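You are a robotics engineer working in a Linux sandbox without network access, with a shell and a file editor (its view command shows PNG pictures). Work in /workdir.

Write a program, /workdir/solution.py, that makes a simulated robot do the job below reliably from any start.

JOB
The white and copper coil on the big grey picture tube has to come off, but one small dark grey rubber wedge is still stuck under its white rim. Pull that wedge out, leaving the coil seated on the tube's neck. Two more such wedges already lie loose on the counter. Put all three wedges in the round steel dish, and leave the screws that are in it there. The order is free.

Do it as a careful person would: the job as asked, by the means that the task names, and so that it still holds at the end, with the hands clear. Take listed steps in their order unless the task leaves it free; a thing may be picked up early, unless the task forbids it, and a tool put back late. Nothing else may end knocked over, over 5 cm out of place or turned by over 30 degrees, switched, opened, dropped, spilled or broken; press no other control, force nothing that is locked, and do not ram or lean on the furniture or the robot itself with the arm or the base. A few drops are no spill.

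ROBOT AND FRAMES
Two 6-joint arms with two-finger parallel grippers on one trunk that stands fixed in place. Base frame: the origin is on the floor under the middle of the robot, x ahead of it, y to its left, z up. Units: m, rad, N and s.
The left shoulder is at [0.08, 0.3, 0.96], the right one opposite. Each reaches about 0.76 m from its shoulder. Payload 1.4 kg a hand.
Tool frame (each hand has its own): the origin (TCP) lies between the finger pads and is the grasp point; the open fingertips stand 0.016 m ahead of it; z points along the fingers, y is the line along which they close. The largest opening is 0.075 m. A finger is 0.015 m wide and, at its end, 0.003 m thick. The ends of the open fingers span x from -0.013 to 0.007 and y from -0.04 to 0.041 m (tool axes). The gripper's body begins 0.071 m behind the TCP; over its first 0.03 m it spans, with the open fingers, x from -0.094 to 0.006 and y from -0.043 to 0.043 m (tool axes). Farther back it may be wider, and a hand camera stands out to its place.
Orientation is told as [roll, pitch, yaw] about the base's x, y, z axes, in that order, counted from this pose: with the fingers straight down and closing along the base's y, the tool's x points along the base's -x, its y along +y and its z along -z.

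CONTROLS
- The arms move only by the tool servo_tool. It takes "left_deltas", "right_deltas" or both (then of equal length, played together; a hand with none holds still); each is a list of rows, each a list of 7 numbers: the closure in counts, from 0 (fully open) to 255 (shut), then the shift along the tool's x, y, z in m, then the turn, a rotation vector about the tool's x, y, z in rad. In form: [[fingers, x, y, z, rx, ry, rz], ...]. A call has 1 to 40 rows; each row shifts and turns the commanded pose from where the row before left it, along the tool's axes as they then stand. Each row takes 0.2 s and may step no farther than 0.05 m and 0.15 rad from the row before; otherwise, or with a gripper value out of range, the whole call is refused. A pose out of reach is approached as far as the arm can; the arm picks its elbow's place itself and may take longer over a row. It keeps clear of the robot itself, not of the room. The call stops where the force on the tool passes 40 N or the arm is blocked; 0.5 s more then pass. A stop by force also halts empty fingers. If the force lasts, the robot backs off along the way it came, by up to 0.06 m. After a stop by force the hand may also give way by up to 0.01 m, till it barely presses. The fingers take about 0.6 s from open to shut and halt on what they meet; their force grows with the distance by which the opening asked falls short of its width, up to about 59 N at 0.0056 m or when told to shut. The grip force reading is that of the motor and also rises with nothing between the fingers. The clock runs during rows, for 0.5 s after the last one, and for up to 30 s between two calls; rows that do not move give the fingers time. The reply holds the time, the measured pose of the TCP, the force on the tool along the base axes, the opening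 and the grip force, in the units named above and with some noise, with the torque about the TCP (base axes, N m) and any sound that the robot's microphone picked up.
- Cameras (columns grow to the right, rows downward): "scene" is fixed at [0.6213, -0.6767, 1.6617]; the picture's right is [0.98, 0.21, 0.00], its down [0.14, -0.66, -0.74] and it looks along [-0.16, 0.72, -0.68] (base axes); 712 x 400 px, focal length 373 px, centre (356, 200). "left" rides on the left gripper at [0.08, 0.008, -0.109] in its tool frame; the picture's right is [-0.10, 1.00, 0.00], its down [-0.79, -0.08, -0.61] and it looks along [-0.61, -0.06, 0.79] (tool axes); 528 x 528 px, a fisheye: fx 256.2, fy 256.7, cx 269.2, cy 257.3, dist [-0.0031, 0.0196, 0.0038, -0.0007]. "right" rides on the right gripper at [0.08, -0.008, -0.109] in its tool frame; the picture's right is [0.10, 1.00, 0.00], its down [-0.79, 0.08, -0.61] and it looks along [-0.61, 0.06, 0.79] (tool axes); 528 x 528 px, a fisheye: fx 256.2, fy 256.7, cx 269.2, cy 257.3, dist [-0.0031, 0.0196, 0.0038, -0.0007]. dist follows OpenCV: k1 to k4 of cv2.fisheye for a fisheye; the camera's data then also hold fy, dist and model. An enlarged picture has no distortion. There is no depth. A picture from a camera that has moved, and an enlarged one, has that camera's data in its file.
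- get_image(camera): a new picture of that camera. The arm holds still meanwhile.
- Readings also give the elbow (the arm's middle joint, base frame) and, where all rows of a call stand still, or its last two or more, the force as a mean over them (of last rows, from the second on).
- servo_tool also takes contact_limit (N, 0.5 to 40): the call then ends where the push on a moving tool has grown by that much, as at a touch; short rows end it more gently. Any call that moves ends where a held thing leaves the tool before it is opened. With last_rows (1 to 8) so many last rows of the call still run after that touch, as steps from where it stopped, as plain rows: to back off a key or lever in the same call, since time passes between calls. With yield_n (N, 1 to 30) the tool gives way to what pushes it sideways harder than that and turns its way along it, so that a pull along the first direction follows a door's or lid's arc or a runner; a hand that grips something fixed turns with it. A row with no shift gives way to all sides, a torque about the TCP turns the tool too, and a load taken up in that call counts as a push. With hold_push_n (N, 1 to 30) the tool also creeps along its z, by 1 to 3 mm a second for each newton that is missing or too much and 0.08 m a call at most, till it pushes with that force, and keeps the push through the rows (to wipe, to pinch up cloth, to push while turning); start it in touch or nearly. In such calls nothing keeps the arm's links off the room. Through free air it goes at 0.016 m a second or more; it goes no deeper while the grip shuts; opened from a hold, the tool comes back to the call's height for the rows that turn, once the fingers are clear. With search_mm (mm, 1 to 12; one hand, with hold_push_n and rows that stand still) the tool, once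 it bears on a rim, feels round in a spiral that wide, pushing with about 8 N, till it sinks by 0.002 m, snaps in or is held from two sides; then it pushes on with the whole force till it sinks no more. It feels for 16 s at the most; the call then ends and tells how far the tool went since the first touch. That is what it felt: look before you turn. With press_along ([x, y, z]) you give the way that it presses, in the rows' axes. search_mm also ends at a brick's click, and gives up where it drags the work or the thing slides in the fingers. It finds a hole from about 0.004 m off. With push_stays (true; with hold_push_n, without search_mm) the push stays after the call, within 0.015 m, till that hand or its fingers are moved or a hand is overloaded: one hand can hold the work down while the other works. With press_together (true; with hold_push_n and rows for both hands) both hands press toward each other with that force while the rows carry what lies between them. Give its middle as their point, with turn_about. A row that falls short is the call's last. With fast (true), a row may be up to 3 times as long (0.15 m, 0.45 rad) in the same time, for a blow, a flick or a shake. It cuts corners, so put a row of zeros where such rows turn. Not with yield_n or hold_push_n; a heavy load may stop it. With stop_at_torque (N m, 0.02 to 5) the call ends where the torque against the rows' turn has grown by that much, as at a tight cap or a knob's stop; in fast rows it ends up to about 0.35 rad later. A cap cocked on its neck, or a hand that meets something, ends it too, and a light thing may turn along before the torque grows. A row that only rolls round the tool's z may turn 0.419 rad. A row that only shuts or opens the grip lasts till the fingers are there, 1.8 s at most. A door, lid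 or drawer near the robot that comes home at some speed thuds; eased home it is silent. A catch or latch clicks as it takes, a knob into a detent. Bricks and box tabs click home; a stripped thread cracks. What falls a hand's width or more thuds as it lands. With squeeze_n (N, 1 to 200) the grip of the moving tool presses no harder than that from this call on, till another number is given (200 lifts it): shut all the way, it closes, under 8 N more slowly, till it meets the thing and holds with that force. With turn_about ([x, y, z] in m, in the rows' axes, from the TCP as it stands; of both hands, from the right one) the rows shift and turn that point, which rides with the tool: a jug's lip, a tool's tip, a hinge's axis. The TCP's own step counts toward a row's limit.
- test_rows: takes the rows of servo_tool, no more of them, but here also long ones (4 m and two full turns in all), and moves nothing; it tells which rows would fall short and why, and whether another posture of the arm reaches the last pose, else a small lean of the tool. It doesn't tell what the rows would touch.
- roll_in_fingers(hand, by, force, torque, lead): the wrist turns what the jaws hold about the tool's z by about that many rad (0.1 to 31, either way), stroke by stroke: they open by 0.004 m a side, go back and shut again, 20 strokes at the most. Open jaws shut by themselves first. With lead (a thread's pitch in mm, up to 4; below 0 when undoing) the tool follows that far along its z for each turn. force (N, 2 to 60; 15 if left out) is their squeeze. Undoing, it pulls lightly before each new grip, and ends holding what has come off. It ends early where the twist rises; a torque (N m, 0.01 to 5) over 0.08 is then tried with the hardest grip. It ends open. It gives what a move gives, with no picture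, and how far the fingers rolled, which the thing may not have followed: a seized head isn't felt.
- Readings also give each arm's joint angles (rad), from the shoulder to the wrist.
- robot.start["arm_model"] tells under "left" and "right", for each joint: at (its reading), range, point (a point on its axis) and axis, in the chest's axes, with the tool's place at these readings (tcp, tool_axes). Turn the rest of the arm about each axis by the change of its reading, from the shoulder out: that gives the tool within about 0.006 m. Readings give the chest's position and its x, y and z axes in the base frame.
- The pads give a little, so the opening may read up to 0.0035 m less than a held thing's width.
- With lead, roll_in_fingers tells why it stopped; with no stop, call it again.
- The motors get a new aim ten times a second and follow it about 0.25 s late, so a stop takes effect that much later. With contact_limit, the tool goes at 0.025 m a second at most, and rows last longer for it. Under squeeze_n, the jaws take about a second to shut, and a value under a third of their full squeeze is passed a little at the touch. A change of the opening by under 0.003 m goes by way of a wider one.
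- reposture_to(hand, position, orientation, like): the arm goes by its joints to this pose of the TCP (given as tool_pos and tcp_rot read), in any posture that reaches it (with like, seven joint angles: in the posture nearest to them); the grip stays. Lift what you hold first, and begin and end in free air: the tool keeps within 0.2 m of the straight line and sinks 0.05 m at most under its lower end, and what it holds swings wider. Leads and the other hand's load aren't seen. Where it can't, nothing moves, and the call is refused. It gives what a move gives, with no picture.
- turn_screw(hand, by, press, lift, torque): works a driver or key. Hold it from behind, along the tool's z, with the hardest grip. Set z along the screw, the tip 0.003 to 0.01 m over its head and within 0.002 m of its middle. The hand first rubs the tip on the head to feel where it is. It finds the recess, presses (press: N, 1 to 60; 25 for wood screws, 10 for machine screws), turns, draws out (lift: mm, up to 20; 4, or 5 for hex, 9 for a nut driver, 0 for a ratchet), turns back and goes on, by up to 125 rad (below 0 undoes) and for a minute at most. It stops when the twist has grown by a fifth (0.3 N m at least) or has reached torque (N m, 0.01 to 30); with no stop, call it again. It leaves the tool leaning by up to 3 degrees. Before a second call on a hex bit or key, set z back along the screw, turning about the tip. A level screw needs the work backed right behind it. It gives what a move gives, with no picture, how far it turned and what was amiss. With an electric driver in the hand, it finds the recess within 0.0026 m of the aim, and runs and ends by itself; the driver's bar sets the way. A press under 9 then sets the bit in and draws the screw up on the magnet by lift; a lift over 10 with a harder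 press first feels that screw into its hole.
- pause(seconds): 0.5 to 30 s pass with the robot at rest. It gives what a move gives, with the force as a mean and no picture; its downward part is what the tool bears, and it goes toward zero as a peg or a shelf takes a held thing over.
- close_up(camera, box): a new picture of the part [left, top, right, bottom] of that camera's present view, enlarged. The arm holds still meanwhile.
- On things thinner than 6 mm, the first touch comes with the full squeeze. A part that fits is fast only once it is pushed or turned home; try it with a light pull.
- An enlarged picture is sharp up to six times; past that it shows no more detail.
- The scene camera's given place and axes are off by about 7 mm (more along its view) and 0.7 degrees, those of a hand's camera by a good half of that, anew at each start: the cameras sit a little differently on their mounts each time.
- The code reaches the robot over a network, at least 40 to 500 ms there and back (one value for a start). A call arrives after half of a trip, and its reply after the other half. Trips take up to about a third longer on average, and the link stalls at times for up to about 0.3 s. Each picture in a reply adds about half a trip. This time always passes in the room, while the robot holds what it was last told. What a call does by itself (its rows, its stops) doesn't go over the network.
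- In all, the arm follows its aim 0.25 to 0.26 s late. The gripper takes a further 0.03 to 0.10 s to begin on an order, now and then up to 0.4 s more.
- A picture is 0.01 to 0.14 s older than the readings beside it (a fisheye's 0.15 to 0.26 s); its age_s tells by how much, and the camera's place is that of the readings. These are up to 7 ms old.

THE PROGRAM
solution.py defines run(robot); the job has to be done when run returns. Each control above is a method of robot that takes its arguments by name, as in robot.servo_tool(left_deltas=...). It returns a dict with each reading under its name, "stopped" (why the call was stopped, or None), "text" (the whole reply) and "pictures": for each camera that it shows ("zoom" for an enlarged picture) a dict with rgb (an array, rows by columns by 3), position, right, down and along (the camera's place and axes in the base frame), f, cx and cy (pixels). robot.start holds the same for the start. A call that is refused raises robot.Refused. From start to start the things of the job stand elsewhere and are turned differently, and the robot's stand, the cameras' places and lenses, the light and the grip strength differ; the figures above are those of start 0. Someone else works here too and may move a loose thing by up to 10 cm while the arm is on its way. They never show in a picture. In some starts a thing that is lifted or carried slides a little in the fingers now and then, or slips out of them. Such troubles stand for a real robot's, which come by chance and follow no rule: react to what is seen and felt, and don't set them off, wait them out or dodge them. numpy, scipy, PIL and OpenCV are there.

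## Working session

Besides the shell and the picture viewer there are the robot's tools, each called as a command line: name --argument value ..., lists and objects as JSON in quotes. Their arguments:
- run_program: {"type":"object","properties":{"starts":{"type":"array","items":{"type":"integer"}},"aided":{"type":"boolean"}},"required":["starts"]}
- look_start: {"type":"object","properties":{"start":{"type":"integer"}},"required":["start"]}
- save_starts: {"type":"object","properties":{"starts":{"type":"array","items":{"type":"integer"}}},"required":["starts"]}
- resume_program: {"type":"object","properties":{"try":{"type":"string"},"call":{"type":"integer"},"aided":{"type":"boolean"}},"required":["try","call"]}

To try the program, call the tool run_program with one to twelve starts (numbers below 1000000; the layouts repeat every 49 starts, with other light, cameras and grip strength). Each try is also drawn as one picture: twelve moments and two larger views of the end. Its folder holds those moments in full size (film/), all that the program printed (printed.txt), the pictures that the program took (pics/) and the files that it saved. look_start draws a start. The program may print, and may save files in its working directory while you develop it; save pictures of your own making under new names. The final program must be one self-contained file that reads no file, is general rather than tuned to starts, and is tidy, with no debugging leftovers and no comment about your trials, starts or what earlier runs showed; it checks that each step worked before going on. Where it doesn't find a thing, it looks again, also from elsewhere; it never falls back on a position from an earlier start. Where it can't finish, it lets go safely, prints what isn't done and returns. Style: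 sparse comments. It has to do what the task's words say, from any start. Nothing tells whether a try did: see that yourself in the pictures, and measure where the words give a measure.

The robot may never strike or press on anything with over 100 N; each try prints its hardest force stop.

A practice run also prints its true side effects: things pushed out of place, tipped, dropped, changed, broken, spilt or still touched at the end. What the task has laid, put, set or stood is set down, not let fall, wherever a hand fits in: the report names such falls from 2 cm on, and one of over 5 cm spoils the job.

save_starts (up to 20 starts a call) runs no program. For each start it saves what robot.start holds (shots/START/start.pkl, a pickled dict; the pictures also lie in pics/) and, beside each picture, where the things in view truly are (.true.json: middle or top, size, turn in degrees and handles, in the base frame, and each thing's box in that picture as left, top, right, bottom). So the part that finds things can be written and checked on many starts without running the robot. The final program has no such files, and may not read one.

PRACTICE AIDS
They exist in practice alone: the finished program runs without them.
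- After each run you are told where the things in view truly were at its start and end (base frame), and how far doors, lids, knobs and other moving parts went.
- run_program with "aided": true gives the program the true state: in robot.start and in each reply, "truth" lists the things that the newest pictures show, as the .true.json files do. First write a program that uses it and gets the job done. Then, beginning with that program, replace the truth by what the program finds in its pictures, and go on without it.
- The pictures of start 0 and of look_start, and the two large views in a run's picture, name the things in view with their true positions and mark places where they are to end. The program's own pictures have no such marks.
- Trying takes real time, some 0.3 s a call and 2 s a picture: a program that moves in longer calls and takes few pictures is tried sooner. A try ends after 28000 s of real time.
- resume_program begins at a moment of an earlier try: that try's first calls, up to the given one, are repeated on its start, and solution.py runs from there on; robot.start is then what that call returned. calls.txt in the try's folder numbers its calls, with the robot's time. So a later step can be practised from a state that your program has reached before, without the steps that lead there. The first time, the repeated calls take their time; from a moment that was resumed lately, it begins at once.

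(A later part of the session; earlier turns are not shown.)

View /workdir/v/m1.png

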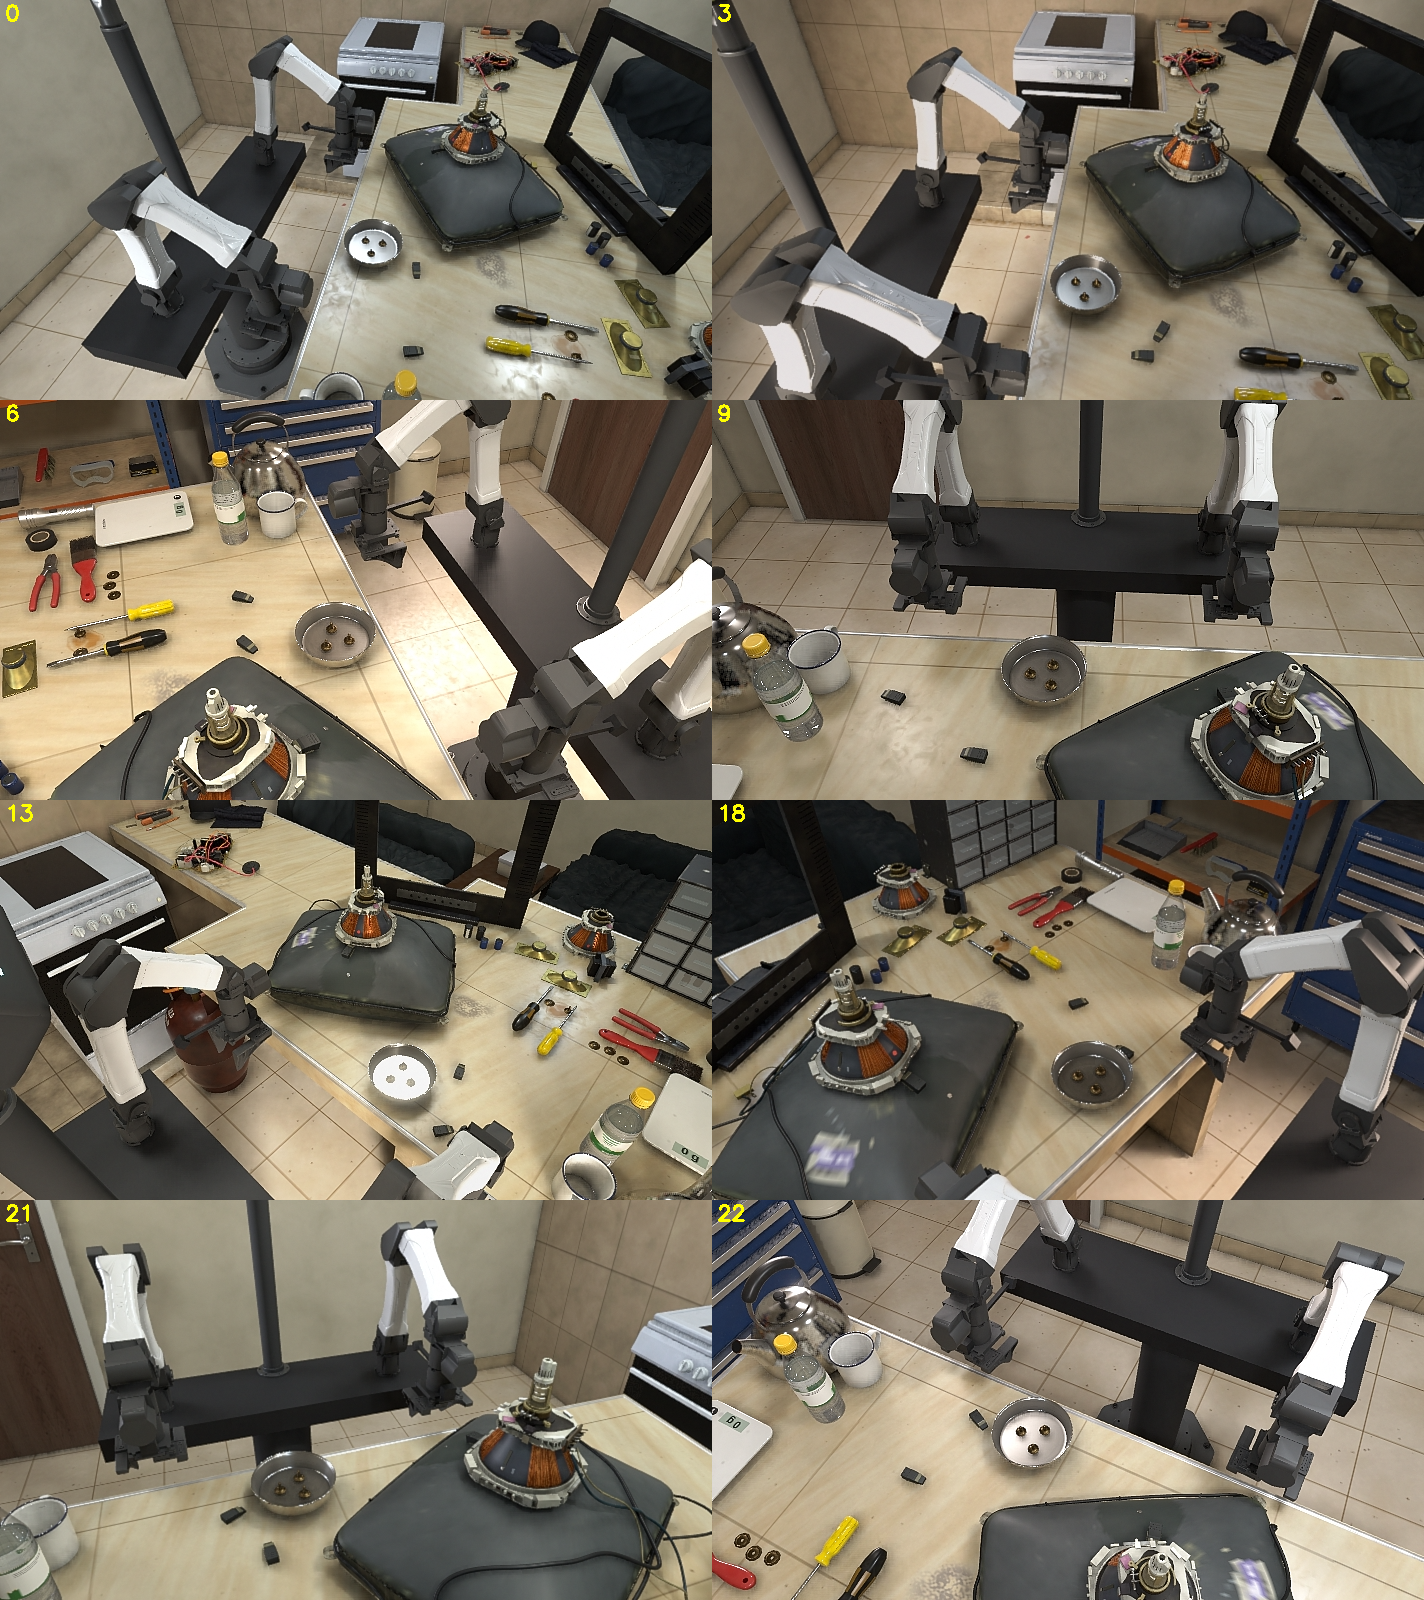

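```bash
cd /workdir; cat > tab2.py <<'E'
import pickle,json,sys,os,numpy as np
for i in sorted(int(d) for d in os.listdir('shots')):
    s=pickle.load(open(f'shots/{i}/start.pkl','rb'))
    T=json.load(open(f'shots/{i}/pics/000_scene.true.json'))['things']
    p=s['pictures']['scene']
    f=lambda n:[t for t in T if t['name']==n]
    d=np.array(f('steel parts dish')[0]['centre'])
    W=f('rubber wedge')
    print(i,d[:2],' '.join(f"({w['centre'][0]-d[0]:.3f},{w['centre'][1]-d[1]:.3f},{w['yaw']:.0f} r{np.hypot(*(np.array(w['centre'])-d)[:2]):.3f})" for w in W), p['position'].round(1))
E
python3 tab2.py; cat shots/0/pics/000_left.true.json | head -c 1500
```

```text
0 [ 0.52 -0.06] (0.131,0.279,-167 r0.308) (0.118,-0.044,99 r0.126) (0.134,-0.249,-162 r0.283) [ 0.6 -0.7  1.7]
1 [ 0.52 -0.01] (0.131,0.279,-167 r0.308) (0.171,-0.045,-40 r0.177) (0.139,-0.108,-109 r0.176) [ 0.2 -0.5  1.8]
2 [ 0.47 -0.06] (0.131,0.279,-167 r0.308) (0.093,-0.187,171 r0.209) (0.169,-0.141,118 r0.220) [ 0.1 -0.8  2. ]
3 [ 0.52 -0.01] (0.131,0.279,-167 r0.308) (0.158,-0.083,61 r0.178) (0.121,-0.139,-1 r0.184) [ 0.6 -0.6  1.7]
4 [ 0.57 -0.06] (0.131,0.279,-167 r0.308) (0.126,-0.049,41 r0.135) (0.063,-0.213,-1 r0.222) [0.2 0.6 1.6]
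5 [ 0.57 -0.01] (0.131,0.279,-167 r0.308) (0.159,-0.182,-53 r0.242) (0.092,-0.242,-84 r0.259) [0.3 0.5 1.7]
6 [ 0.52 -0.06] (0.131,0.279,-167 r0.308) (0.159,-0.050,-59 r0.167) (0.142,-0.183,-35 r0.232) [0.7 0.6 1.7]
7 [ 0.52 -0.06] (0.131,0.279,-167 r0.308) (0.152,-0.071,90 r0.168) (0.081,-0.148,119 r0.169) [0.8 0.7 1.6]
8 [ 0.52 -0.11] (0.131,0.279,-167 r0.308) (0.040,-0.106,-15 r0.113) (0.032,-0.195,41 r0.198) [ 0.6 -0.6  1.8]
9 [ 0.52 -0.06] (0.131,0.279,-167 r0.308) (0.158,-0.100,81 r0.187) (0.054,-0.263,71 r0.268) [1.1 0.  1.7]
10 [ 0.52 -0.11] (0.131,0.279,-167 r0.308) (0.109,-0.058,111 r0.123) (-0.018,-0.194,64 r0.195) [0.8 0.6 1.6]
11 [ 0.52 -0.06] (0.131,0.279,-167 r0.308) (0.107,-0.098,-95 r0.145) (0.058,-0.222,-139 r0.229) [0.1 0.6 1.7]
12 [ 0.47 -0.11] (0.131,0.279,-167 r0.308) (0.088,-0.131,-92 r0.158) (0.061,-0.268,-22 r0.275) [0.2 0.5 1.8]
13 [ 0.52 -0.06] (0.131,0.279,-167 r0.308) (0.109,-0.086,-162 r0.139) (-0.040,-0.143,143 r0.148) [ 0.  -0.4  1.8]
14 [ 0.52 -0.11] (0.131,0.279,-167 r0.308) (0.034,-0.108,-174 r0.113) (0.162,-0.146,170 r0.218) [ 1.1 -0.2  1.7]
15 [ 0.47 -0.01] (0.131,0.279,-167 r0.308) (0.171,-0.058,-165 r0.181) (0.056,-0.187,-104 r0.195) [ 0.8 -0.5  1.7]
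16 [ 0.52 -0.01] (0.131,0.279,-167 r0.308) (0.118,-0.040,8 r0.125) (0.132,-0.120,170 r0.178) [ 0.1 -0.6  1.6]
17 [ 0.47 -0.01] (0.131,0.279,-167 r0.308) (0.164,-0.108,-134 r0.196) (0.091,-0.290,42 r0.304) [0.1 0.8 1.9]
18 [ 0.47 -0.06] (0.131,0.279,-167 r0.308) (0.167,-0.146,71 r0.222) (0.008,-0.104,-179 r0.104) [0.1 0.5 1.7]
19 [ 0.52 -0.11] (0.131,0.279,-167 r0.308) (0.077,-0.184,-33 r0.199) (0.001,-0.241,40 r0.241) [0.8 0.5 1.8]
20 [ 0.57 -0.01] (0.131,0.279,-167 r0.308) (0.145,-0.194,-106 r0.242) (0.130,-0.131,3 r0.185) [0.1 0.5 1.6]
21 [ 0.52 -0.06] (0.131,0.279,-167 r0.308) (0.123,-0.066,3 r0.140) (0.021,-0.111,-62 r0.113) [ 1.2 -0.2  1.5]
22 [ 0.57 -0.11] (0.131,0.279,-167 r0.308) (0.165,-0.158,-86 r0.228) (0.008,-0.116,-114 r0.116) [1.  0.2 1.8]
23 [ 0.52 -0.01] (0.131,0.279,-167 r0.308) (0.097,-0.178,130 r0.203) (0.007,-0.164,116 r0.164) [-0.2  0.7  1.9]
24 [ 0.52 -0.06] (0.131,0.279,-167 r0.308) (0.153,-0.114,97 r0.191) (0.141,-0.209,125 r0.252) [ 0.2 -0.7  1.6]
25 [ 0.57 -0.11] (0.131,0.279,-167 r0.308) (0.130,-0.188,-130 r0.229) (0.007,-0.117,8 r0.117) [ 1.2 -0.3  1.6]
26 [ 0.57 -0.06] (0.131,0.279,-167 r0.308) (0.152,-0.194,23 r0.246) (0.115,-0.247,102 r0.272) [ 0.3 -0.7  1.6]
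27 [ 0.52 -0.11] (0.131,0.279,-167 r0.308) (0.080,-0.129,145 r0.152) (0.061,-0.240,-111 r0.248) [0.6 0.7 1.6]
28 [ 0.52 -0.01] (0.131,0.279,-167 r0.308) (0.166,-0.090,-165 r0.189) (0.033,-0.224,-142 r0.226) [ 0.1 -0.6  2.1]
29 [ 0.52 -0.06] (0.131,0.279,-167 r0.308) (0.168,-0.137,-157 r0.217) (0.007,-0.121,-6 r0.121) [0.2 0.5 1.7]
30 [ 0.52 -0.06] (0.131,0.279,-167 r0.308) (0.136,-0.083,-70 r0.159) (0.126,-0.200,-95 r0.236) [ 0.2 -0.6  1.6]
31 [0.52 0.04] (0.131,0.279,-167 r0.308) (0.164,-0.170,164 r0.236) (0.029,-0.221,-133 r0.223) [0.1 0.5 1.8]
32 [ 0.57 -0.06] (0.131,0.279,-167 r0.308) (0.089,-0.161,-10 r0.184) (0.050,-0.266,130 r0.271) [0.  0.7 2. ]
33 [ 0.57 -0.06] (0.131,0.279,-167 r0.308) (0.090,-0.147,-121 r0.172) (0.155,-0.183,174 r0.240) [0.3 0.6 1.6]
34 [ 0.47 -0.06] (0.131,0.279,-167 r0.308) (0.158,-0.159,105 r0.224) (0.168,-0.266,6 r0.315) [-0.1  0.7  1.9]
35 [ 0.52 -0.11] (0.131,0.279,-167 r0.308) (0.050,-0.119,26 r0.129) (-0.005,-0.233,8 r0.233) [ 0.1 -0.6  1.7]
36 [ 0.52 -0.06] (0.131,0.279,-167 r0.308) (0.170,-0.178,-124 r0.246) (0.076,-0.263,-159 r0.274) [ 0.  -0.7  2. ]
37 [ 0.52 -0.06] (0.131,0.279,-167 r0.308) (0.159,-0.104,86 r0.190) (0.017,-0.108,27 r0.109) [ 0.  -0.4  1.7]
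38 [ 0.52 -0.06] (0.131,0.279,-167 r0.308) (0.105,-0.104,164 r0.148) (0.046,-0.261,-57 r0.265) [0.1 0.6 1.6]
39 [ 0.52 -0.06] (0.131,0.279,-167 r0.308) (0.146,-0.068,-118 r0.161) (0.080,-0.126,109 r0.149) [0.3 0.6 1.8]
40 [ 0.52 -0.11] (0.131,0.279,-167 r0.308) (0.071,-0.123,92 r0.142) (0.002,-0.178,59 r0.178) [0.2 0.5 1.8]
41 [ 0.52 -0.06] (0.131,0.279,-167 r0.308) (0.131,-0.042,-143 r0.138) (0.161,-0.202,62 r0.258) [0.  0.6 2. ]
42 [ 0.52 -0.11] (0.131,0.279,-167 r0.308) (0.159,-0.158,169 r0.224) (0.002,-0.251,129 r0.251) [0.2 0.7 1.6]
43 [ 0.52 -0.01] (0.131,0.279,-167 r0.308) (0.141,-0.089,83 r0.167) (0.155,-0.175,108 r0.234) [ 0.2 -0.5  1.7]
44 [ 0.52 -0.06] (0.131,0.279,-167 r0.308) (0.101,-0.110,49 r0.149) (0.150,-0.144,-79 r0.208) [0.2 0.7 1.6]
45 [ 0.52 -0.11] (0.131,0.279,-167 r0.308) (0.119,-0.055,-8 r0.131) (0.080,-0.278,-91 r0.289) [0.8 0.6 1.7]
46 [ 0.52 -0.06] (0.131,0.279,-167 r0.308) (0.121,-0.117,-19 r0.168) (0.162,-0.188,7 r0.248) [-0.  -0.4  1.7]
47 [ 0.57 -0.06] (0.131,0.279,-167 r0.308) (0.113,-0.164,-143 r0.199) (0.168,-0.228,125 r0.283) [ 0.8 -0.7  1.6]
48 [ 0.47 -0.01] (0.131,0.279,-167 r0.308) (0.074,-0.113,123 r0.135) (0.125,-0.198,-57 r0.234) [0.8 0.6 1.5]
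49 [ 0.52 -0.06] (0.131,0.279,-167 r0.308) (0.118,-0.044,99 r0.126) (0.134,-0.249,-162 r0.283) [0.2 0.6 1.7]
50 [ 0.52 -0.01] (0.131,0.279,-167 r0.308) (0.171,-0.045,-40 r0.177) (0.139,-0.108,-109 r0.176) [0.3 0.7 1.6]
51 [ 0.47 -0.06] (0.131,0.279,-167 r0.308) (0.093,-0.187,171 r0.209) (0.169,-0.141,118 r0.220) [ 1.1 -0.4  1.5]
52 [ 0.52 -0.01] (0.131,0.279,-167 r0.308) (0.158,-0.083,61 r0.178) (0.121,-0.139,-1 r0.184) [0.1 0.6 1.6]
53 [ 0.57 -0.06] (0.131,0.279,-167 r0.308) (0.126,-0.049,41 r0.135) (0.063,-0.213,-1 r0.222) [ 1.  -0.3  1.8]
54 [ 0.57 -0.01] (0.131,0.279,-167 r0.308) (0.159,-0.182,-53 r0.242) (0.092,-0.242,-84 r0.259) [0.9 0.4 1.8]
55 [ 0.52 -0.06] (0.131,0.279,-167 r0.308) (0.159,-0.050,-59 r0.167) (0.142,-0.183,-35 r0.232) [ 0.  -0.8  1.9]
56 [ 0.52 -0.06] (0.131,0.279,-167 r0.308) (0.152,-0.071,90 r0.168) (0.081,-0.148,119 r0.169) [ 0.8 -0.6  1.6]
57 [ 0.52 -0.11] (0.131,0.279,-167 r0.308) (0.040,-0.106,-15 r0.113) (0.032,-0.195,41 r0.198) [0.  0.7 2. ]
58 [ 0.52 -0.06] (0.131,0.279,-167 r0.308) (0.158,-0.100,81 r0.187) (0.054,-0.263,71 r0.268) [0.1 0.6 1.7]
59 [ 0.52 -0.11] (0.131,0.279,-167 r0.308) (0.109,-0.058,111 r0.123) (-0.018,-0.194,64 r0.195) [ 1.1 -0.3  1.7]
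{"time_s": 0.0, "things": [{"name": "rubber wedge", "centre": [0.651, 0.219, 1.05], "size": [0.042, 0.019, 0.014], "yaw": -167.0, "tilt": 17, "foot_top_z": [1.037, 1.063]}, {"name": "steel parts dish", "centre": [0.52, -0.06, 0.921], "size": [0.15, 0.146, 0.042], "yaw": -90.0, "tilt": 0, "foot_top_z": [0.9, 0.942], "box": [1, 358, 98, 434]}, {"name": "rubber wedge", "centre": [0.638, -0.104, 0.907], "size": [0.042, 0.019, 0.014], "yaw": 99.0, "tilt": 0, "foot_top_z": [0.9, 0.914]}, {"name": "rubber wedge", "centre": [0.654, -0.309, 0.906], "size": [0.042, 0.019, 0.013], "yaw": -162.0, "tilt": 0, "foot_top_z": [0.9, 0.913]}, {"name": "enamel mug", "centre": [0.52, -0.455, 0.94], "size": [0.118, 0.086, 0.08], "yaw": -180.0, "tilt": 0, "foot_top_z": [0.9, 0.98], "handles": [[0.463, -0.455, 0.951]], "box": [-21, 358, -8, 381]}, {"name": "tube screw", "centre": [0.52, -0.086, 0.925], "size": [0.021, 0.021, 0.022], "yaw": -90.0, "tilt": 0, "foot_top_z": [0.914, 0.936], "box": [39, 397, 45, 404]}, {"name": "tube screw", "centre": [0.497, -0.047, 0.925], "size": [0.021, 0.021, 0.022], "yaw": -10.0, "tilt": 0, "foot_top_z": [0.914, 0.936]}, {"name": "tube screw", "centre": [0.543, -0.047, 0.925], "size": [0.021, 0.021, 0.022], "yaw": -50.0, "tilt": 0, "foot_top_z": [0.914, 0.936]}, {"name": "water bottle", "centre": [0.64, -0.455, 1.006], "size": [0.064, 0.064, 0.213], "yaw": -90.0, "tilt": 0, "foot_top_z": [0.9, 1.113], "box": [-19, 368, 28, 437]}, {"name": "stove kettle", "centre": 
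```

```bash
cd /workdir; cat > solution.py <<'E'
import numpy as np
def proj(p,P):
    d=np.array(P)-p['position']
    z=d@p['along']
    return p['cx']+p['f']*(d@p['right'])/z, p['cy']+p['f']*(d@p['down'])/z
def run(robot):
    s=robot.start
    print([a for a in dir(robot) if not a.startswith('_')])
    print(s['truth'])
    p=s['pictures']['scene']
    T=s['truth']
    if isinstance(T,dict): T=T['things']
    pts=[(t['centre'],34) for t in T if t['name'] in('rubber wedge',)]+[(t['centre'],50) for t in T if t['name'] in('steel parts dish',)]
    pts+=[(np.array(s['right_tool_pos'])+[0,0,.07],70),(np.array(s['left_tool_pos'])+[0,0,.07],70)]
    for P,h in pts:
        u,v=proj(p,P)
        try:
            r=robot.close_up(camera='scene',box=[int(u-h),int(v-h),int(u+h),int(v+h)])
            print(r['text'],{k:(v if k!='rgb' else v.shape) for k,v in r['pictures']['zoom'].items()}, list(r))
        except robot.Refused as e: print('refused',e)
E
```

```text
(no output)
```

run_program --starts '[0,6]' --aided true

```text
start 0: the program ran to its end; ended at 3 s after 6 calls; force stops 0; side effects: none; picture: runs/005_start0/film.png
truly, at the start (base frame, m): rubber wedge middle [0.651, 0.219, 1.05], turned -167.0 degrees; steel parts dish middle [0.52, -0.06, 0.921], turned -90.0 degrees; rubber wedge middle [0.638, -0.104, 0.907], turned 99.0 degrees; rubber wedge middle [0.654, -0.309, 0.906], turned -162.0 degrees; enamel mug middle [0.52, -0.455, 0.94], turned -180.0 degrees; tube screw middle [0.52, -0.086, 0.925], turned -90.0 degrees; tube screw middle [0.497, -0.047, 0.925], turned -10.0 degrees; tube screw middle [0.543, -0.047, 0.925], turned -50.0 degrees; water bottle middle [0.64, -0.455, 1.006], turned -90.0 degrees; stove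 kettle middle [0.545, -0.605, 1.012], turned 180.0 degrees; kettle lid middle [0.528, -0.605, 1.037], turned 180.0 degrees; lid middle [0.64, -0.455, 1.11], turned -90.0 degrees; picture tube middle [0.766, 0.25, 1.066], turned -60.0 degrees
truly, at the end (base frame, m): rubber wedge middle [0.651, 0.219, 1.05], turned -167.0 degrees; steel parts dish middle [0.52, -0.06, 0.921], turned -90.0 degrees; rubber wedge middle [0.638, -0.104, 0.907], turned 99.0 degrees; rubber wedge middle [0.654, -0.309, 0.906], turned -162.0 degrees; enamel mug middle [0.52, -0.455, 0.94], turned -180.0 degrees; tube screw middle [0.52, -0.086, 0.925], turned -90.0 degrees; tube screw middle [0.497, -0.047, 0.925], turned -10.0 degrees; tube screw middle [0.543, -0.047, 0.925], turned -50.0 degrees; water bottle middle [0.64, -0.455, 1.006], turned -90.0 degrees; stove kettle middle [0.545, -0.605, 1.012], turned 180.0 degrees; kettle lid middle [0.528, -0.605, 1.037], turned 180.0 degrees; lid middle [0.64, -0.455, 1.11], turned -90.0 degrees; picture tube middle [0.766, 0.25, 1.066], turned -60.0 degrees
, {'name': 'picture tube', 'centre': [0.766, 0.25, 1.066], 'size': [0.488, 0.431, 0.332], 'yaw': -60.0, 'tilt': 0, 'foot_top_z': [0.9, 1.232]}]
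5.88 times; it has an f, cx and cy of its own {'position': array([ 0.6213, -0.6767,  1.6617]), 'right': array([0.9775, 0.2108, 0.    ]), 'down': array([ 0.1428, -0.6619, -0.7359]), 'along': array([-0.1552,  0.7194, -0.6771]), 'f': 2192.9, 'cx': -96.9, 'cy': 488.2, 'age_s': 0.071, 'rgb': (400, 712, 3)} ['stopped', 'text', '5.88 times; it has an f, cx and cy of its own', 'truth', 'pictures']
5.88 times; it has an f, cx and cy of its own {'position': array([ 0.6213, -0.6767,  1.6617]), 'right': array([0.9775, 0.2108, 0.    ]), 'down': array([ 0.1428, -0.6619, -0.7359]), 'along': array([-0.1552,  0.7194, -0.6771]), 'f': 2192.9, 'cx': 32.5, 'cy': -223.5, 'age_s': 0.085, 'rgb': (400, 712, 3)} ['stopped', 'text', '5.88 times; it has an f, cx and cy of its own', 'truth', 'pictures']
5.88 times; it has an f, cx and cy of its own {'position': array([ 0.6213, -0.6767,  1.6617]), 'right': array([0.9775, 0.2108, 0.    ]), 'down': array([ 0.1428, -0.6619, -0.7359]), 'along': array([-0.1552,  0.7194, -0.6771]), 'f': 2192.9, 'cx': 50.1, 'cy': -700.0, 'age_s': 0.1, 'rgb': (400, 712, 3)} ['stopped', 'text', '5.88 times; it has an f, cx and cy of its own', 'truth', 'pictures']
4.00 times; it has an f, cx and cy of its own {'position': array([ 0.6213, -0.6767,  1.6617]), 'right': array([0.9775, 0.2108, 0.    ]), 'down': array([ 0.1428, -0.6619, -0.7359]), 'along': array([-0.1552,  0.7194, -0.6771]), 'f': 1491.2, 'cx': 308.0, 'cy': 12.0, 'age_s': 0.094, 'rgb': (400, 712, 3)} ['stopped', 'text', '4.00 times; it has an f, cx and cy of its own', 'truth', 'pictures']
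2.86 times; it has an f, cx and cy of its own {'position': array([ 0.6213, -0.6767,  1.6617]), 'right': array([0.9775, 0.2108, 0.    ]), 'down': array([ 0.1428, -0.6619, -0.7359]), 'along': array([-0.1552,  0.7194, -0.6771]), 'f': 1065.1, 'cx': 661.7, 'cy': -100.0, 'age_s': 0.082, 'rgb': (400, 712, 3)} ['stopped', 'text', '2.86 times; it has an f, cx and cy of its own', 'truth', 'pictures']
2.86 times; it has an f, cx and cy of its own {'position': array([ 0.6213, -0.6767,  1.6617]), 'right': array([0.9775, 0.2108, 0.    ]), 'down': array([ 0.1428, -0.6619, -0.7359]), 'along': array([-0.1552,  0.7194, -0.6771]), 'f': 1065.1, 'cx': 444.6, 'cy': 348.6, 'age_s': 0.087, 'rgb': (400, 712, 3)} ['stopped', 'text', '2.86 times; it has an f, cx and cy of its own', 'truth', 'pictures']

start 6: the program ran to its end; ended at 1 s after 6 calls; force stops 0; side effects: none; picture: runs/005_start6/film.png
truly, at the start (base frame, m): rubber wedge middle [0.651, 0.219, 1.05], turned -167.0 degrees; steel parts dish middle [0.52, -0.06, 0.921], turned -90.0 degrees; rubber wedge middle [0.679, -0.11, 0.907], turned -59.0 degrees; rubber wedge middle [0.662, -0.243, 0.906], turned -35.0 degrees; enamel mug middle [0.52, -0.455, 0.94], turned -180.0 degrees; tube screw middle [0.52, -0.086, 0.925], turned -90.0 degrees; tube screw middle [0.497, -0.047, 0.925], turned -10.0 degrees; tube screw middle [0.543, -0.047, 0.925], turned -50.0 degrees; water bottle middle [0.64, -0.455, 1.006], turned -90.0 degrees; stove kettle middle [0.545, -0.605, 1.012], turned 180.0 degrees; kettle lid middle [0.528, -0.605, 1.037], turned 180.0 degrees; lid middle [0.64, -0.455, 1.11], turned -90.0 degrees; picture tube middle [0.766, 0.25, 1.066], turned -60.0 degrees
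truly, at the end (base frame, m): rubber wedge middle [0.651, 0.219, 1.05], turned -167.0 degrees; steel parts dish middle [0.52, -0.06, 0.921], turned -90.0 degrees; rubber wedge middle [0.679, -0.11, 0.907], turned -59.0 degrees; rubber wedge middle [0.662, -0.243, 0.906], turned -35.0 degrees; enamel mug middle [0.52, -0.455, 0.94], turned -180.0 degrees; tube screw middle [0.52, -0.086, 0.925], turned -90.0 degrees; tube screw middle [0.497, -0.047, 0.925], turned -10.0 degrees; tube screw middle [0.543, -0.047, 0.925], turned -50.0 degrees; water bottle middle [0.64, -0.455, 1.006], turned -90.0 degrees; stove kettle middle [0.545, -0.605, 1.012], turned 180.0 degrees; kettle lid middle [0.528, -0.605, 1.037], turned 180.0 degrees; lid middle [0.64, -0.455, 1.11], turned -90.0 degrees; picture tube middle [0.766, 0.25, 1.066], turned -60.0 degrees
les': [[0.528, -0.605, 1.111]]}, {'name': 'kettle lid', 'centre': [0.528, -0.605, 1.037], 'size': [0.098, 0.098, 0.037], 'yaw': 180.0, 'tilt': 0, 'foot_top_z': [1.019, 1.056], 'handles': [[0.528, -0.605, 1.052]]}, {'name': 'lid', 'centre': [0.64, -0.455, 1.11], 'size': [0.032, 0.032, 0.013], 'yaw': -90.0, 'tilt': 0, 'foot_top_z': [1.103, 1.116]}, {'name': 'picture tube', 'centre': [0.766, 0.25, 1.066], 'size': [0.488, 0.431, 0.332], 'yaw': -60.0, 'tilt': 0, 'foot_top_z': [0.9, 1.232]}]
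5.88 times; it has an f, cx and cy of its own {'position': array([0.7076, 0.6129, 1.6882]), 'right': array([-0.9403,  0.3403,  0.    ]), 'down': array([ 0.2378,  0.6571, -0.7153]), 'along': array([-0.2434, -0.6726, -0.6988]), 'f': 3232.3, 'cx': 720.7, 'cy': -617.6, 'age_s': 0.033, 'rgb': (400, 712, 3)} ['stopped', 'text', '5.88 times; it has an f, cx and cy of its own', 'truth', 'pictures']
5.88 times; it has an f, cx and cy of its own {'position': array([0.7076, 0.6129, 1.6882]), 'right': array([-0.9403,  0.3403,  0.    ]), 'down': array([ 0.2378,  0.6571, -0.7153]), 'along': array([-0.2434, -0.6726, -0.6988]), 'f': 3232.3, 'cx': 1038.4, 'cy': -35.3, 'age_s': 0.044, 'rgb': (400, 712, 3)} ['stopped', 'text', '5.88 times; it has an f, cx and cy of its own', 'truth', 'pictures']
5.88 times; it has an f, cx and cy of its own {'position': array([0.7076, 0.6129, 1.6882]), 'right': array([-0.9403,  0.3403,  0.    ]), 'down': array([ 0.2378,  0.6571, -0.7153]), 'along': array([-0.2434, -0.6726, -0.6988]), 'f': 3232.3, 'cx': 1067.8, 'cy': 241.2, 'age_s': 0.044, 'rgb': (400, 712, 3)} ['stopped', 'text', '5.88 times; it has an f, cx and cy of its own', 'truth', 'pictures']
4.00 times; it has an f, cx and cy of its own {'position': array([0.7076, 0.6129, 1.6882]), 'right': array([-0.9403,  0.3403,  0.    ]), 'down': array([ 0.2378,  0.6571, -0.7153]), 'along': array([-0.2434, -0.6726, -0.6988]), 'f': 2198.0, 'cx': 468.0, 'cy': 72.0, 'age_s': 0.054, 'rgb': (400, 712, 3)} ['stopped', 'text', '4.00 times; it has an f, cx and cy of its own', 'truth', 'pictures']
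2.86 times; it has an f, cx and cy of its own {'position': array([0.7076, 0.6129, 1.6882]), 'right': array([-0.9403,  0.3403,  0.    ]), 'down': array([ 0.2378,  0.6571, -0.7153]), 'along': array([-0.2434, -0.6726, -0.6988]), 'f': 1570.0, 'cx': 273.1, 'cy': 420.0, 'age_s': 0.031, 'rgb': (400, 712, 3)} ['stopped', 'text', '2.86 times; it has an f, cx and cy of its own', 'truth', 'pictures']
refused 418 is not a number from 0 to 400
```

```bash
cd /workdir; ls -R runs/005_start0; cat runs/005_start0/calls.txt; cat > cat.py <<'E'
import sys,cv2,numpy as np,os
out=sys.argv[1]; n=int(sys.argv[2]); sc=float(sys.argv[3]); fs=sys.argv[4:]
ims=[cv2.imread(f) for f in fs]
ims=[cv2.resize(i,None,fx=sc,fy=sc,interpolation=cv2.INTER_AREA if sc<1 else cv2.INTER_CUBIC) for i in ims]
H=max(i.shape[0] for i in ims);W=max(i.shape[1] for i in ims)
o=np.zeros((H*((len(ims)+n-1)//n),W*n,3),np.uint8)
for k,i in enumerate(ims):
    cv2.putText(i,os.path.basename(fs[k])[:-4],(3,14),0,0.45,(0,255,255),1)
    o[k//n*H:k//n*H+i.shape[0],k%n*W:k%n*W+i.shape[1]]=i
cv2.imwrite(out,o)
E
python3 cat.py v/a.png 2 1 runs/005_start0/pics/*zoom*.png; python3 cat.py v/b.png 2 1 runs/005_start6/pics/*zoom*.png
```

```text
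runs/005_start0:
calls.txt
film
film.png
pics
printed.txt
solution.py

runs/005_start0/film:
00_0s.png
01_0s.png
02_0s.png
03_0s.png
04_0s.png
05_0s.png
06_3s.png
07_3s.png
08_3s.png
09_3s.png
10_3s.png
11_3s.png

runs/005_start0/pics:
000_left.json
000_left.png
000_right.json
000_right.png
000_scene.json
000_scene.png
001_zoom.json
001_zoom.png
002_zoom.json
002_zoom.png
003_zoom.json
003_zoom.png
004_zoom.json
004_zoom.png
005_zoom.json
005_zoom.png
006_zoom.json
006_zoom.png
1 0.2 s close_up
2 0.7 s close_up
3 1.2 s close_up
4 1.6 s close_up
5 2.1 s close_up
6 2.6 s close_up
```

View /workdir/v/a.png

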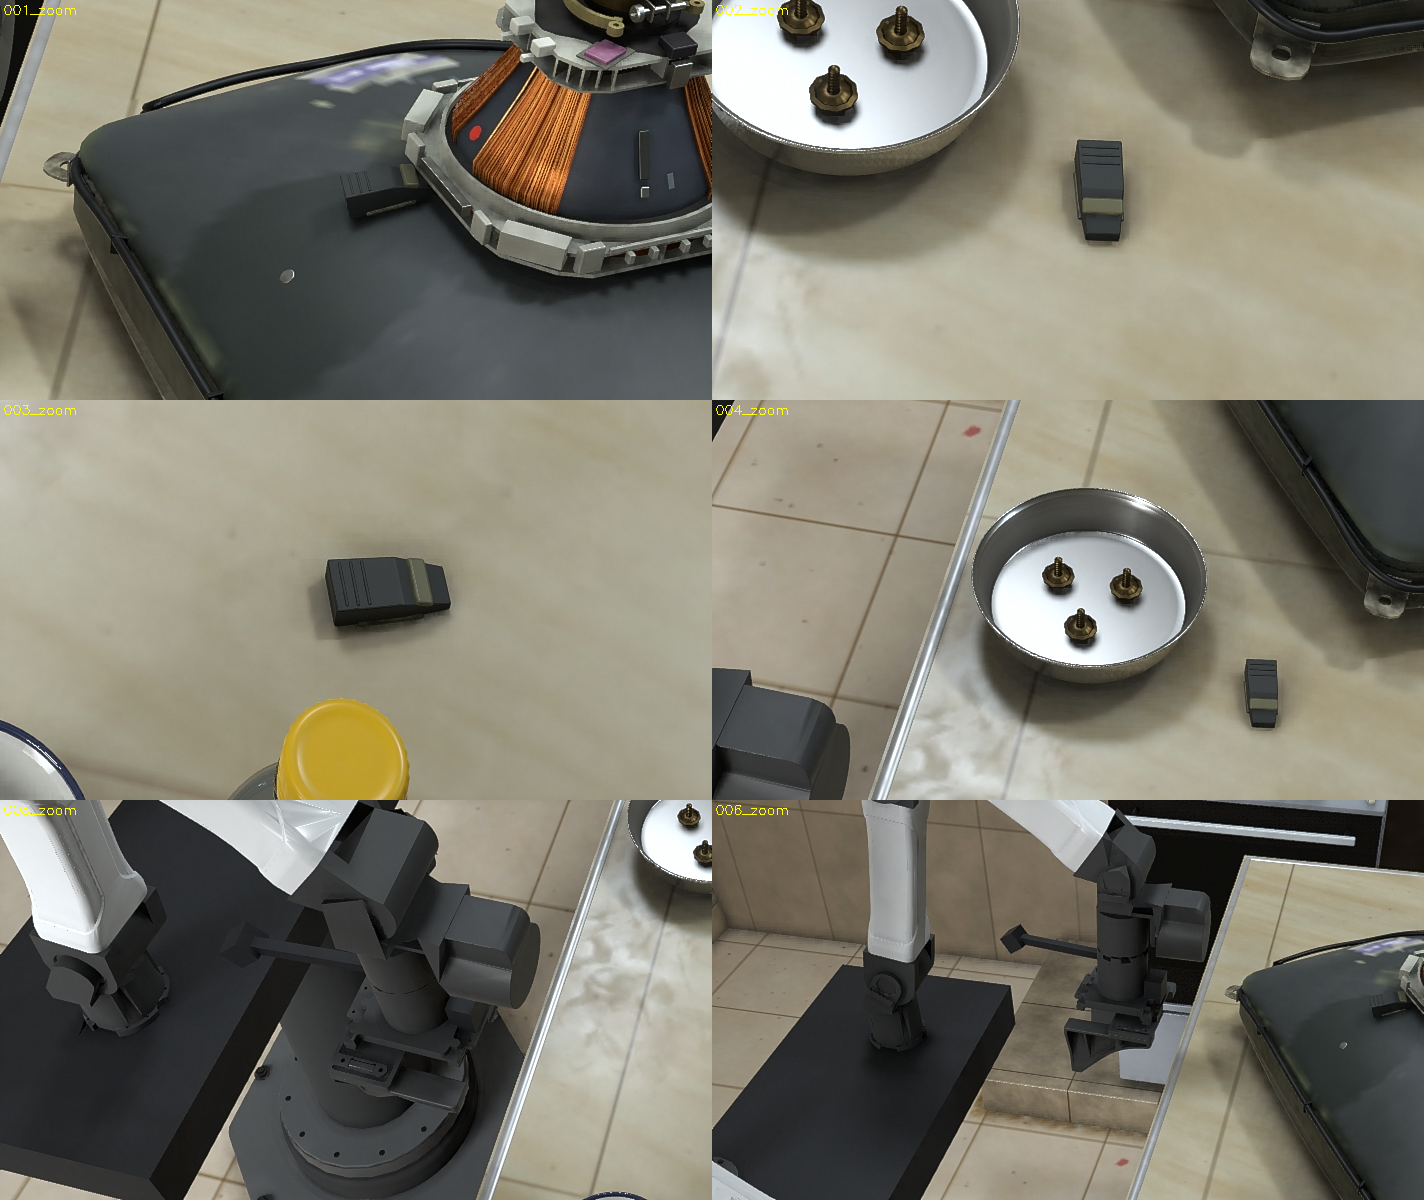

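View /workdir/v/b.png

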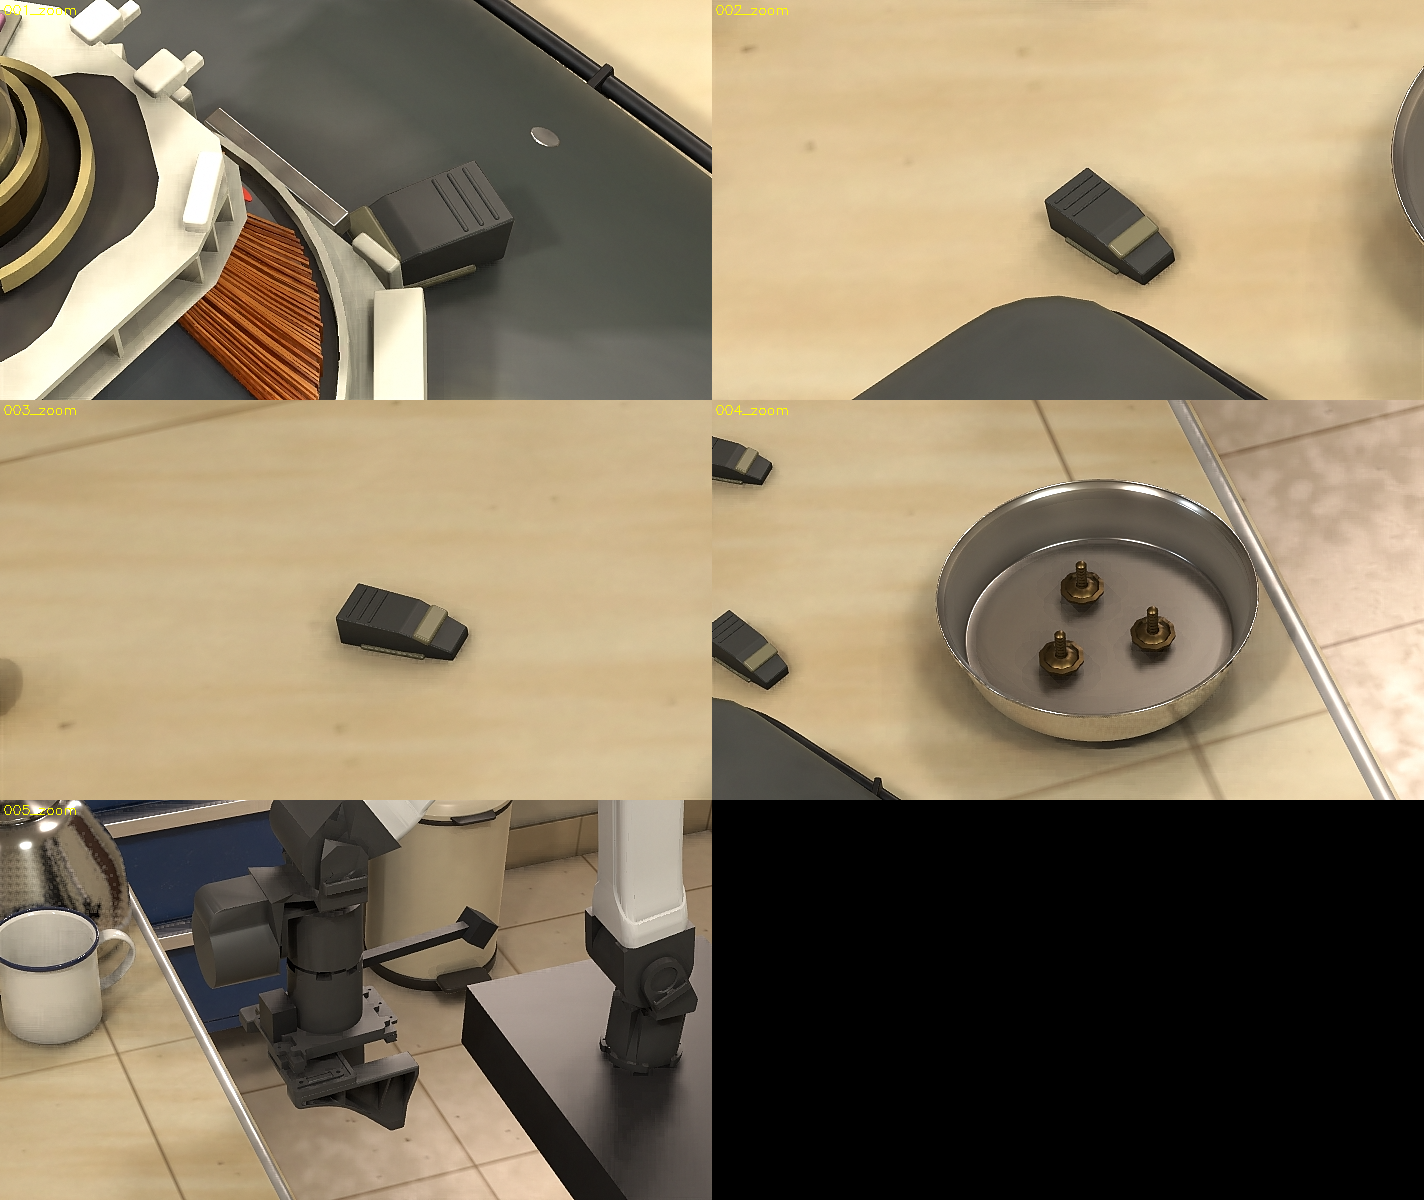

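```bash
cd /workdir; cat > kin.py <<'E'
import numpy as np,pickle
from scipy.spatial.transform import Rotation as Rot
def rodr(a,t):
    K=np.array([[0,-a[2],a[1]],[a[2],0,-a[0]],[-a[1],a[0],0]])
    return np.eye(3)+np.sin(t)*K+(1-np.cos(t))*K@K
class Arm:
    def __init__(s,start,side):
        m=start['arm_model'][side]; c=np.array(start['chest position'])
        k=[0,1,3,4,5,6]
        s.q0=np.array(m['at'])[k]; s.rng=np.array(m['range'])[k]
        s.P=np.array(m['point'])[k]+c; s.A=np.array(m['axis'])[k]; s.A/=np.linalg.norm(s.A,axis=1)[:,None]
        s.p0=np.array(m['tcp'])+c; s.R0=np.array(m['tool_axes']).T
    def fk(s,q,full=False):
        R=np.eye(3);t=np.zeros(3);P=[];A=[]
        for i in range(6):
            P.append(R@s.P[i]+t);A.append(R@s.A[i])
            Ri=rodr(s.A[i],q[i]-s.q0[i]); t=t+R@(s.P[i]-Ri@s.P[i]); R=R@Ri
        if full: return R@s.p0+t,R@s.R0,np.array(P),np.array(A)
        return R@s.p0+t,R@s.R0
if __name__=='__main__':
    np.set_printoptions(precision=4,suppress=True)
    for i in (0,1,4,7):
      st=pickle.load(open(f'shots/{i}/start.pkl','rb'))
      for side in('left','right'):
        a=Arm(st,side)
        p,R,P,A=a.fk([0,0,np.pi/2,0,np.pi/2,0],True)
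        print(i,side,p,R.ravel());
        if i==0:print(P,A)
E
python3 kin.py
```

```text
0 left [0.5651 0.2999 1.2402] [ 0.0002  0.0001  1.     -0.      1.     -0.0001 -1.     -0.      0.0002]
[[0.0599 0.3    0.9192]
 [0.0799 0.3    0.9601]
 [0.0799 0.3    1.2241]
 [0.3248 0.2999 1.2841]
 [0.3988 0.3    1.3237]
 [0.4341 0.3    1.2842]] [[ 0.      0.     -1.    ]
 [ 0.      1.      0.    ]
 [ 0.      1.     -0.    ]
 [ 0.      1.     -0.    ]
 [-0.0001  0.      1.    ]
 [-1.      0.0001 -0.0002]]
0 right [ 0.5652 -0.3     1.24  ] [-0.0002  0.      1.     -0.0001  1.     -0.     -1.     -0.     -0.0001]
[[ 0.0599 -0.3     0.9192]
 [ 0.0799 -0.2999  0.9601]
 [ 0.0799 -0.3     1.2241]
 [ 0.3249 -0.3     1.2841]
 [ 0.3989 -0.3001  1.3236]
 [ 0.4342 -0.3     1.284 ]] [[ 0.      0.      1.    ]
 [ 0.      1.      0.    ]
 [ 0.      1.     -0.    ]
 [ 0.      1.      0.    ]
 [-0.0001  0.     -1.    ]
 [ 1.     -0.     -0.0001]]
1 left [0.5652 0.3001 1.24  ] [ 0.0001 -0.0001  1.     -0.0001  1.      0.0001 -1.     -0.0001  0.    ]
1 right [ 0.5652 -0.2999  1.2398] [-0.0002 -0.0001  1.     -0.      1.      0.0001 -1.     -0.0001 -0.0002]
4 left [0.5651 0.3    1.24  ] [ 0.0001 -0.      1.      0.0001  1.      0.0001 -1.      0.0001  0.0001]
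4 right [ 0.565 -0.3    1.24 ] [-0.      0.0001  1.      0.0001  1.     -0.0001 -1.      0.     -0.0001]
7 left [0.565  0.2999 1.2399] [-0.0002  0.      1.     -0.      1.     -0.0001 -1.     -0.0001 -0.0001]
7 right [ 0.565  -0.3     1.2399] [-0.0001 -0.      1.     -0.      1.      0.     -1.      0.     -0.0001]
```

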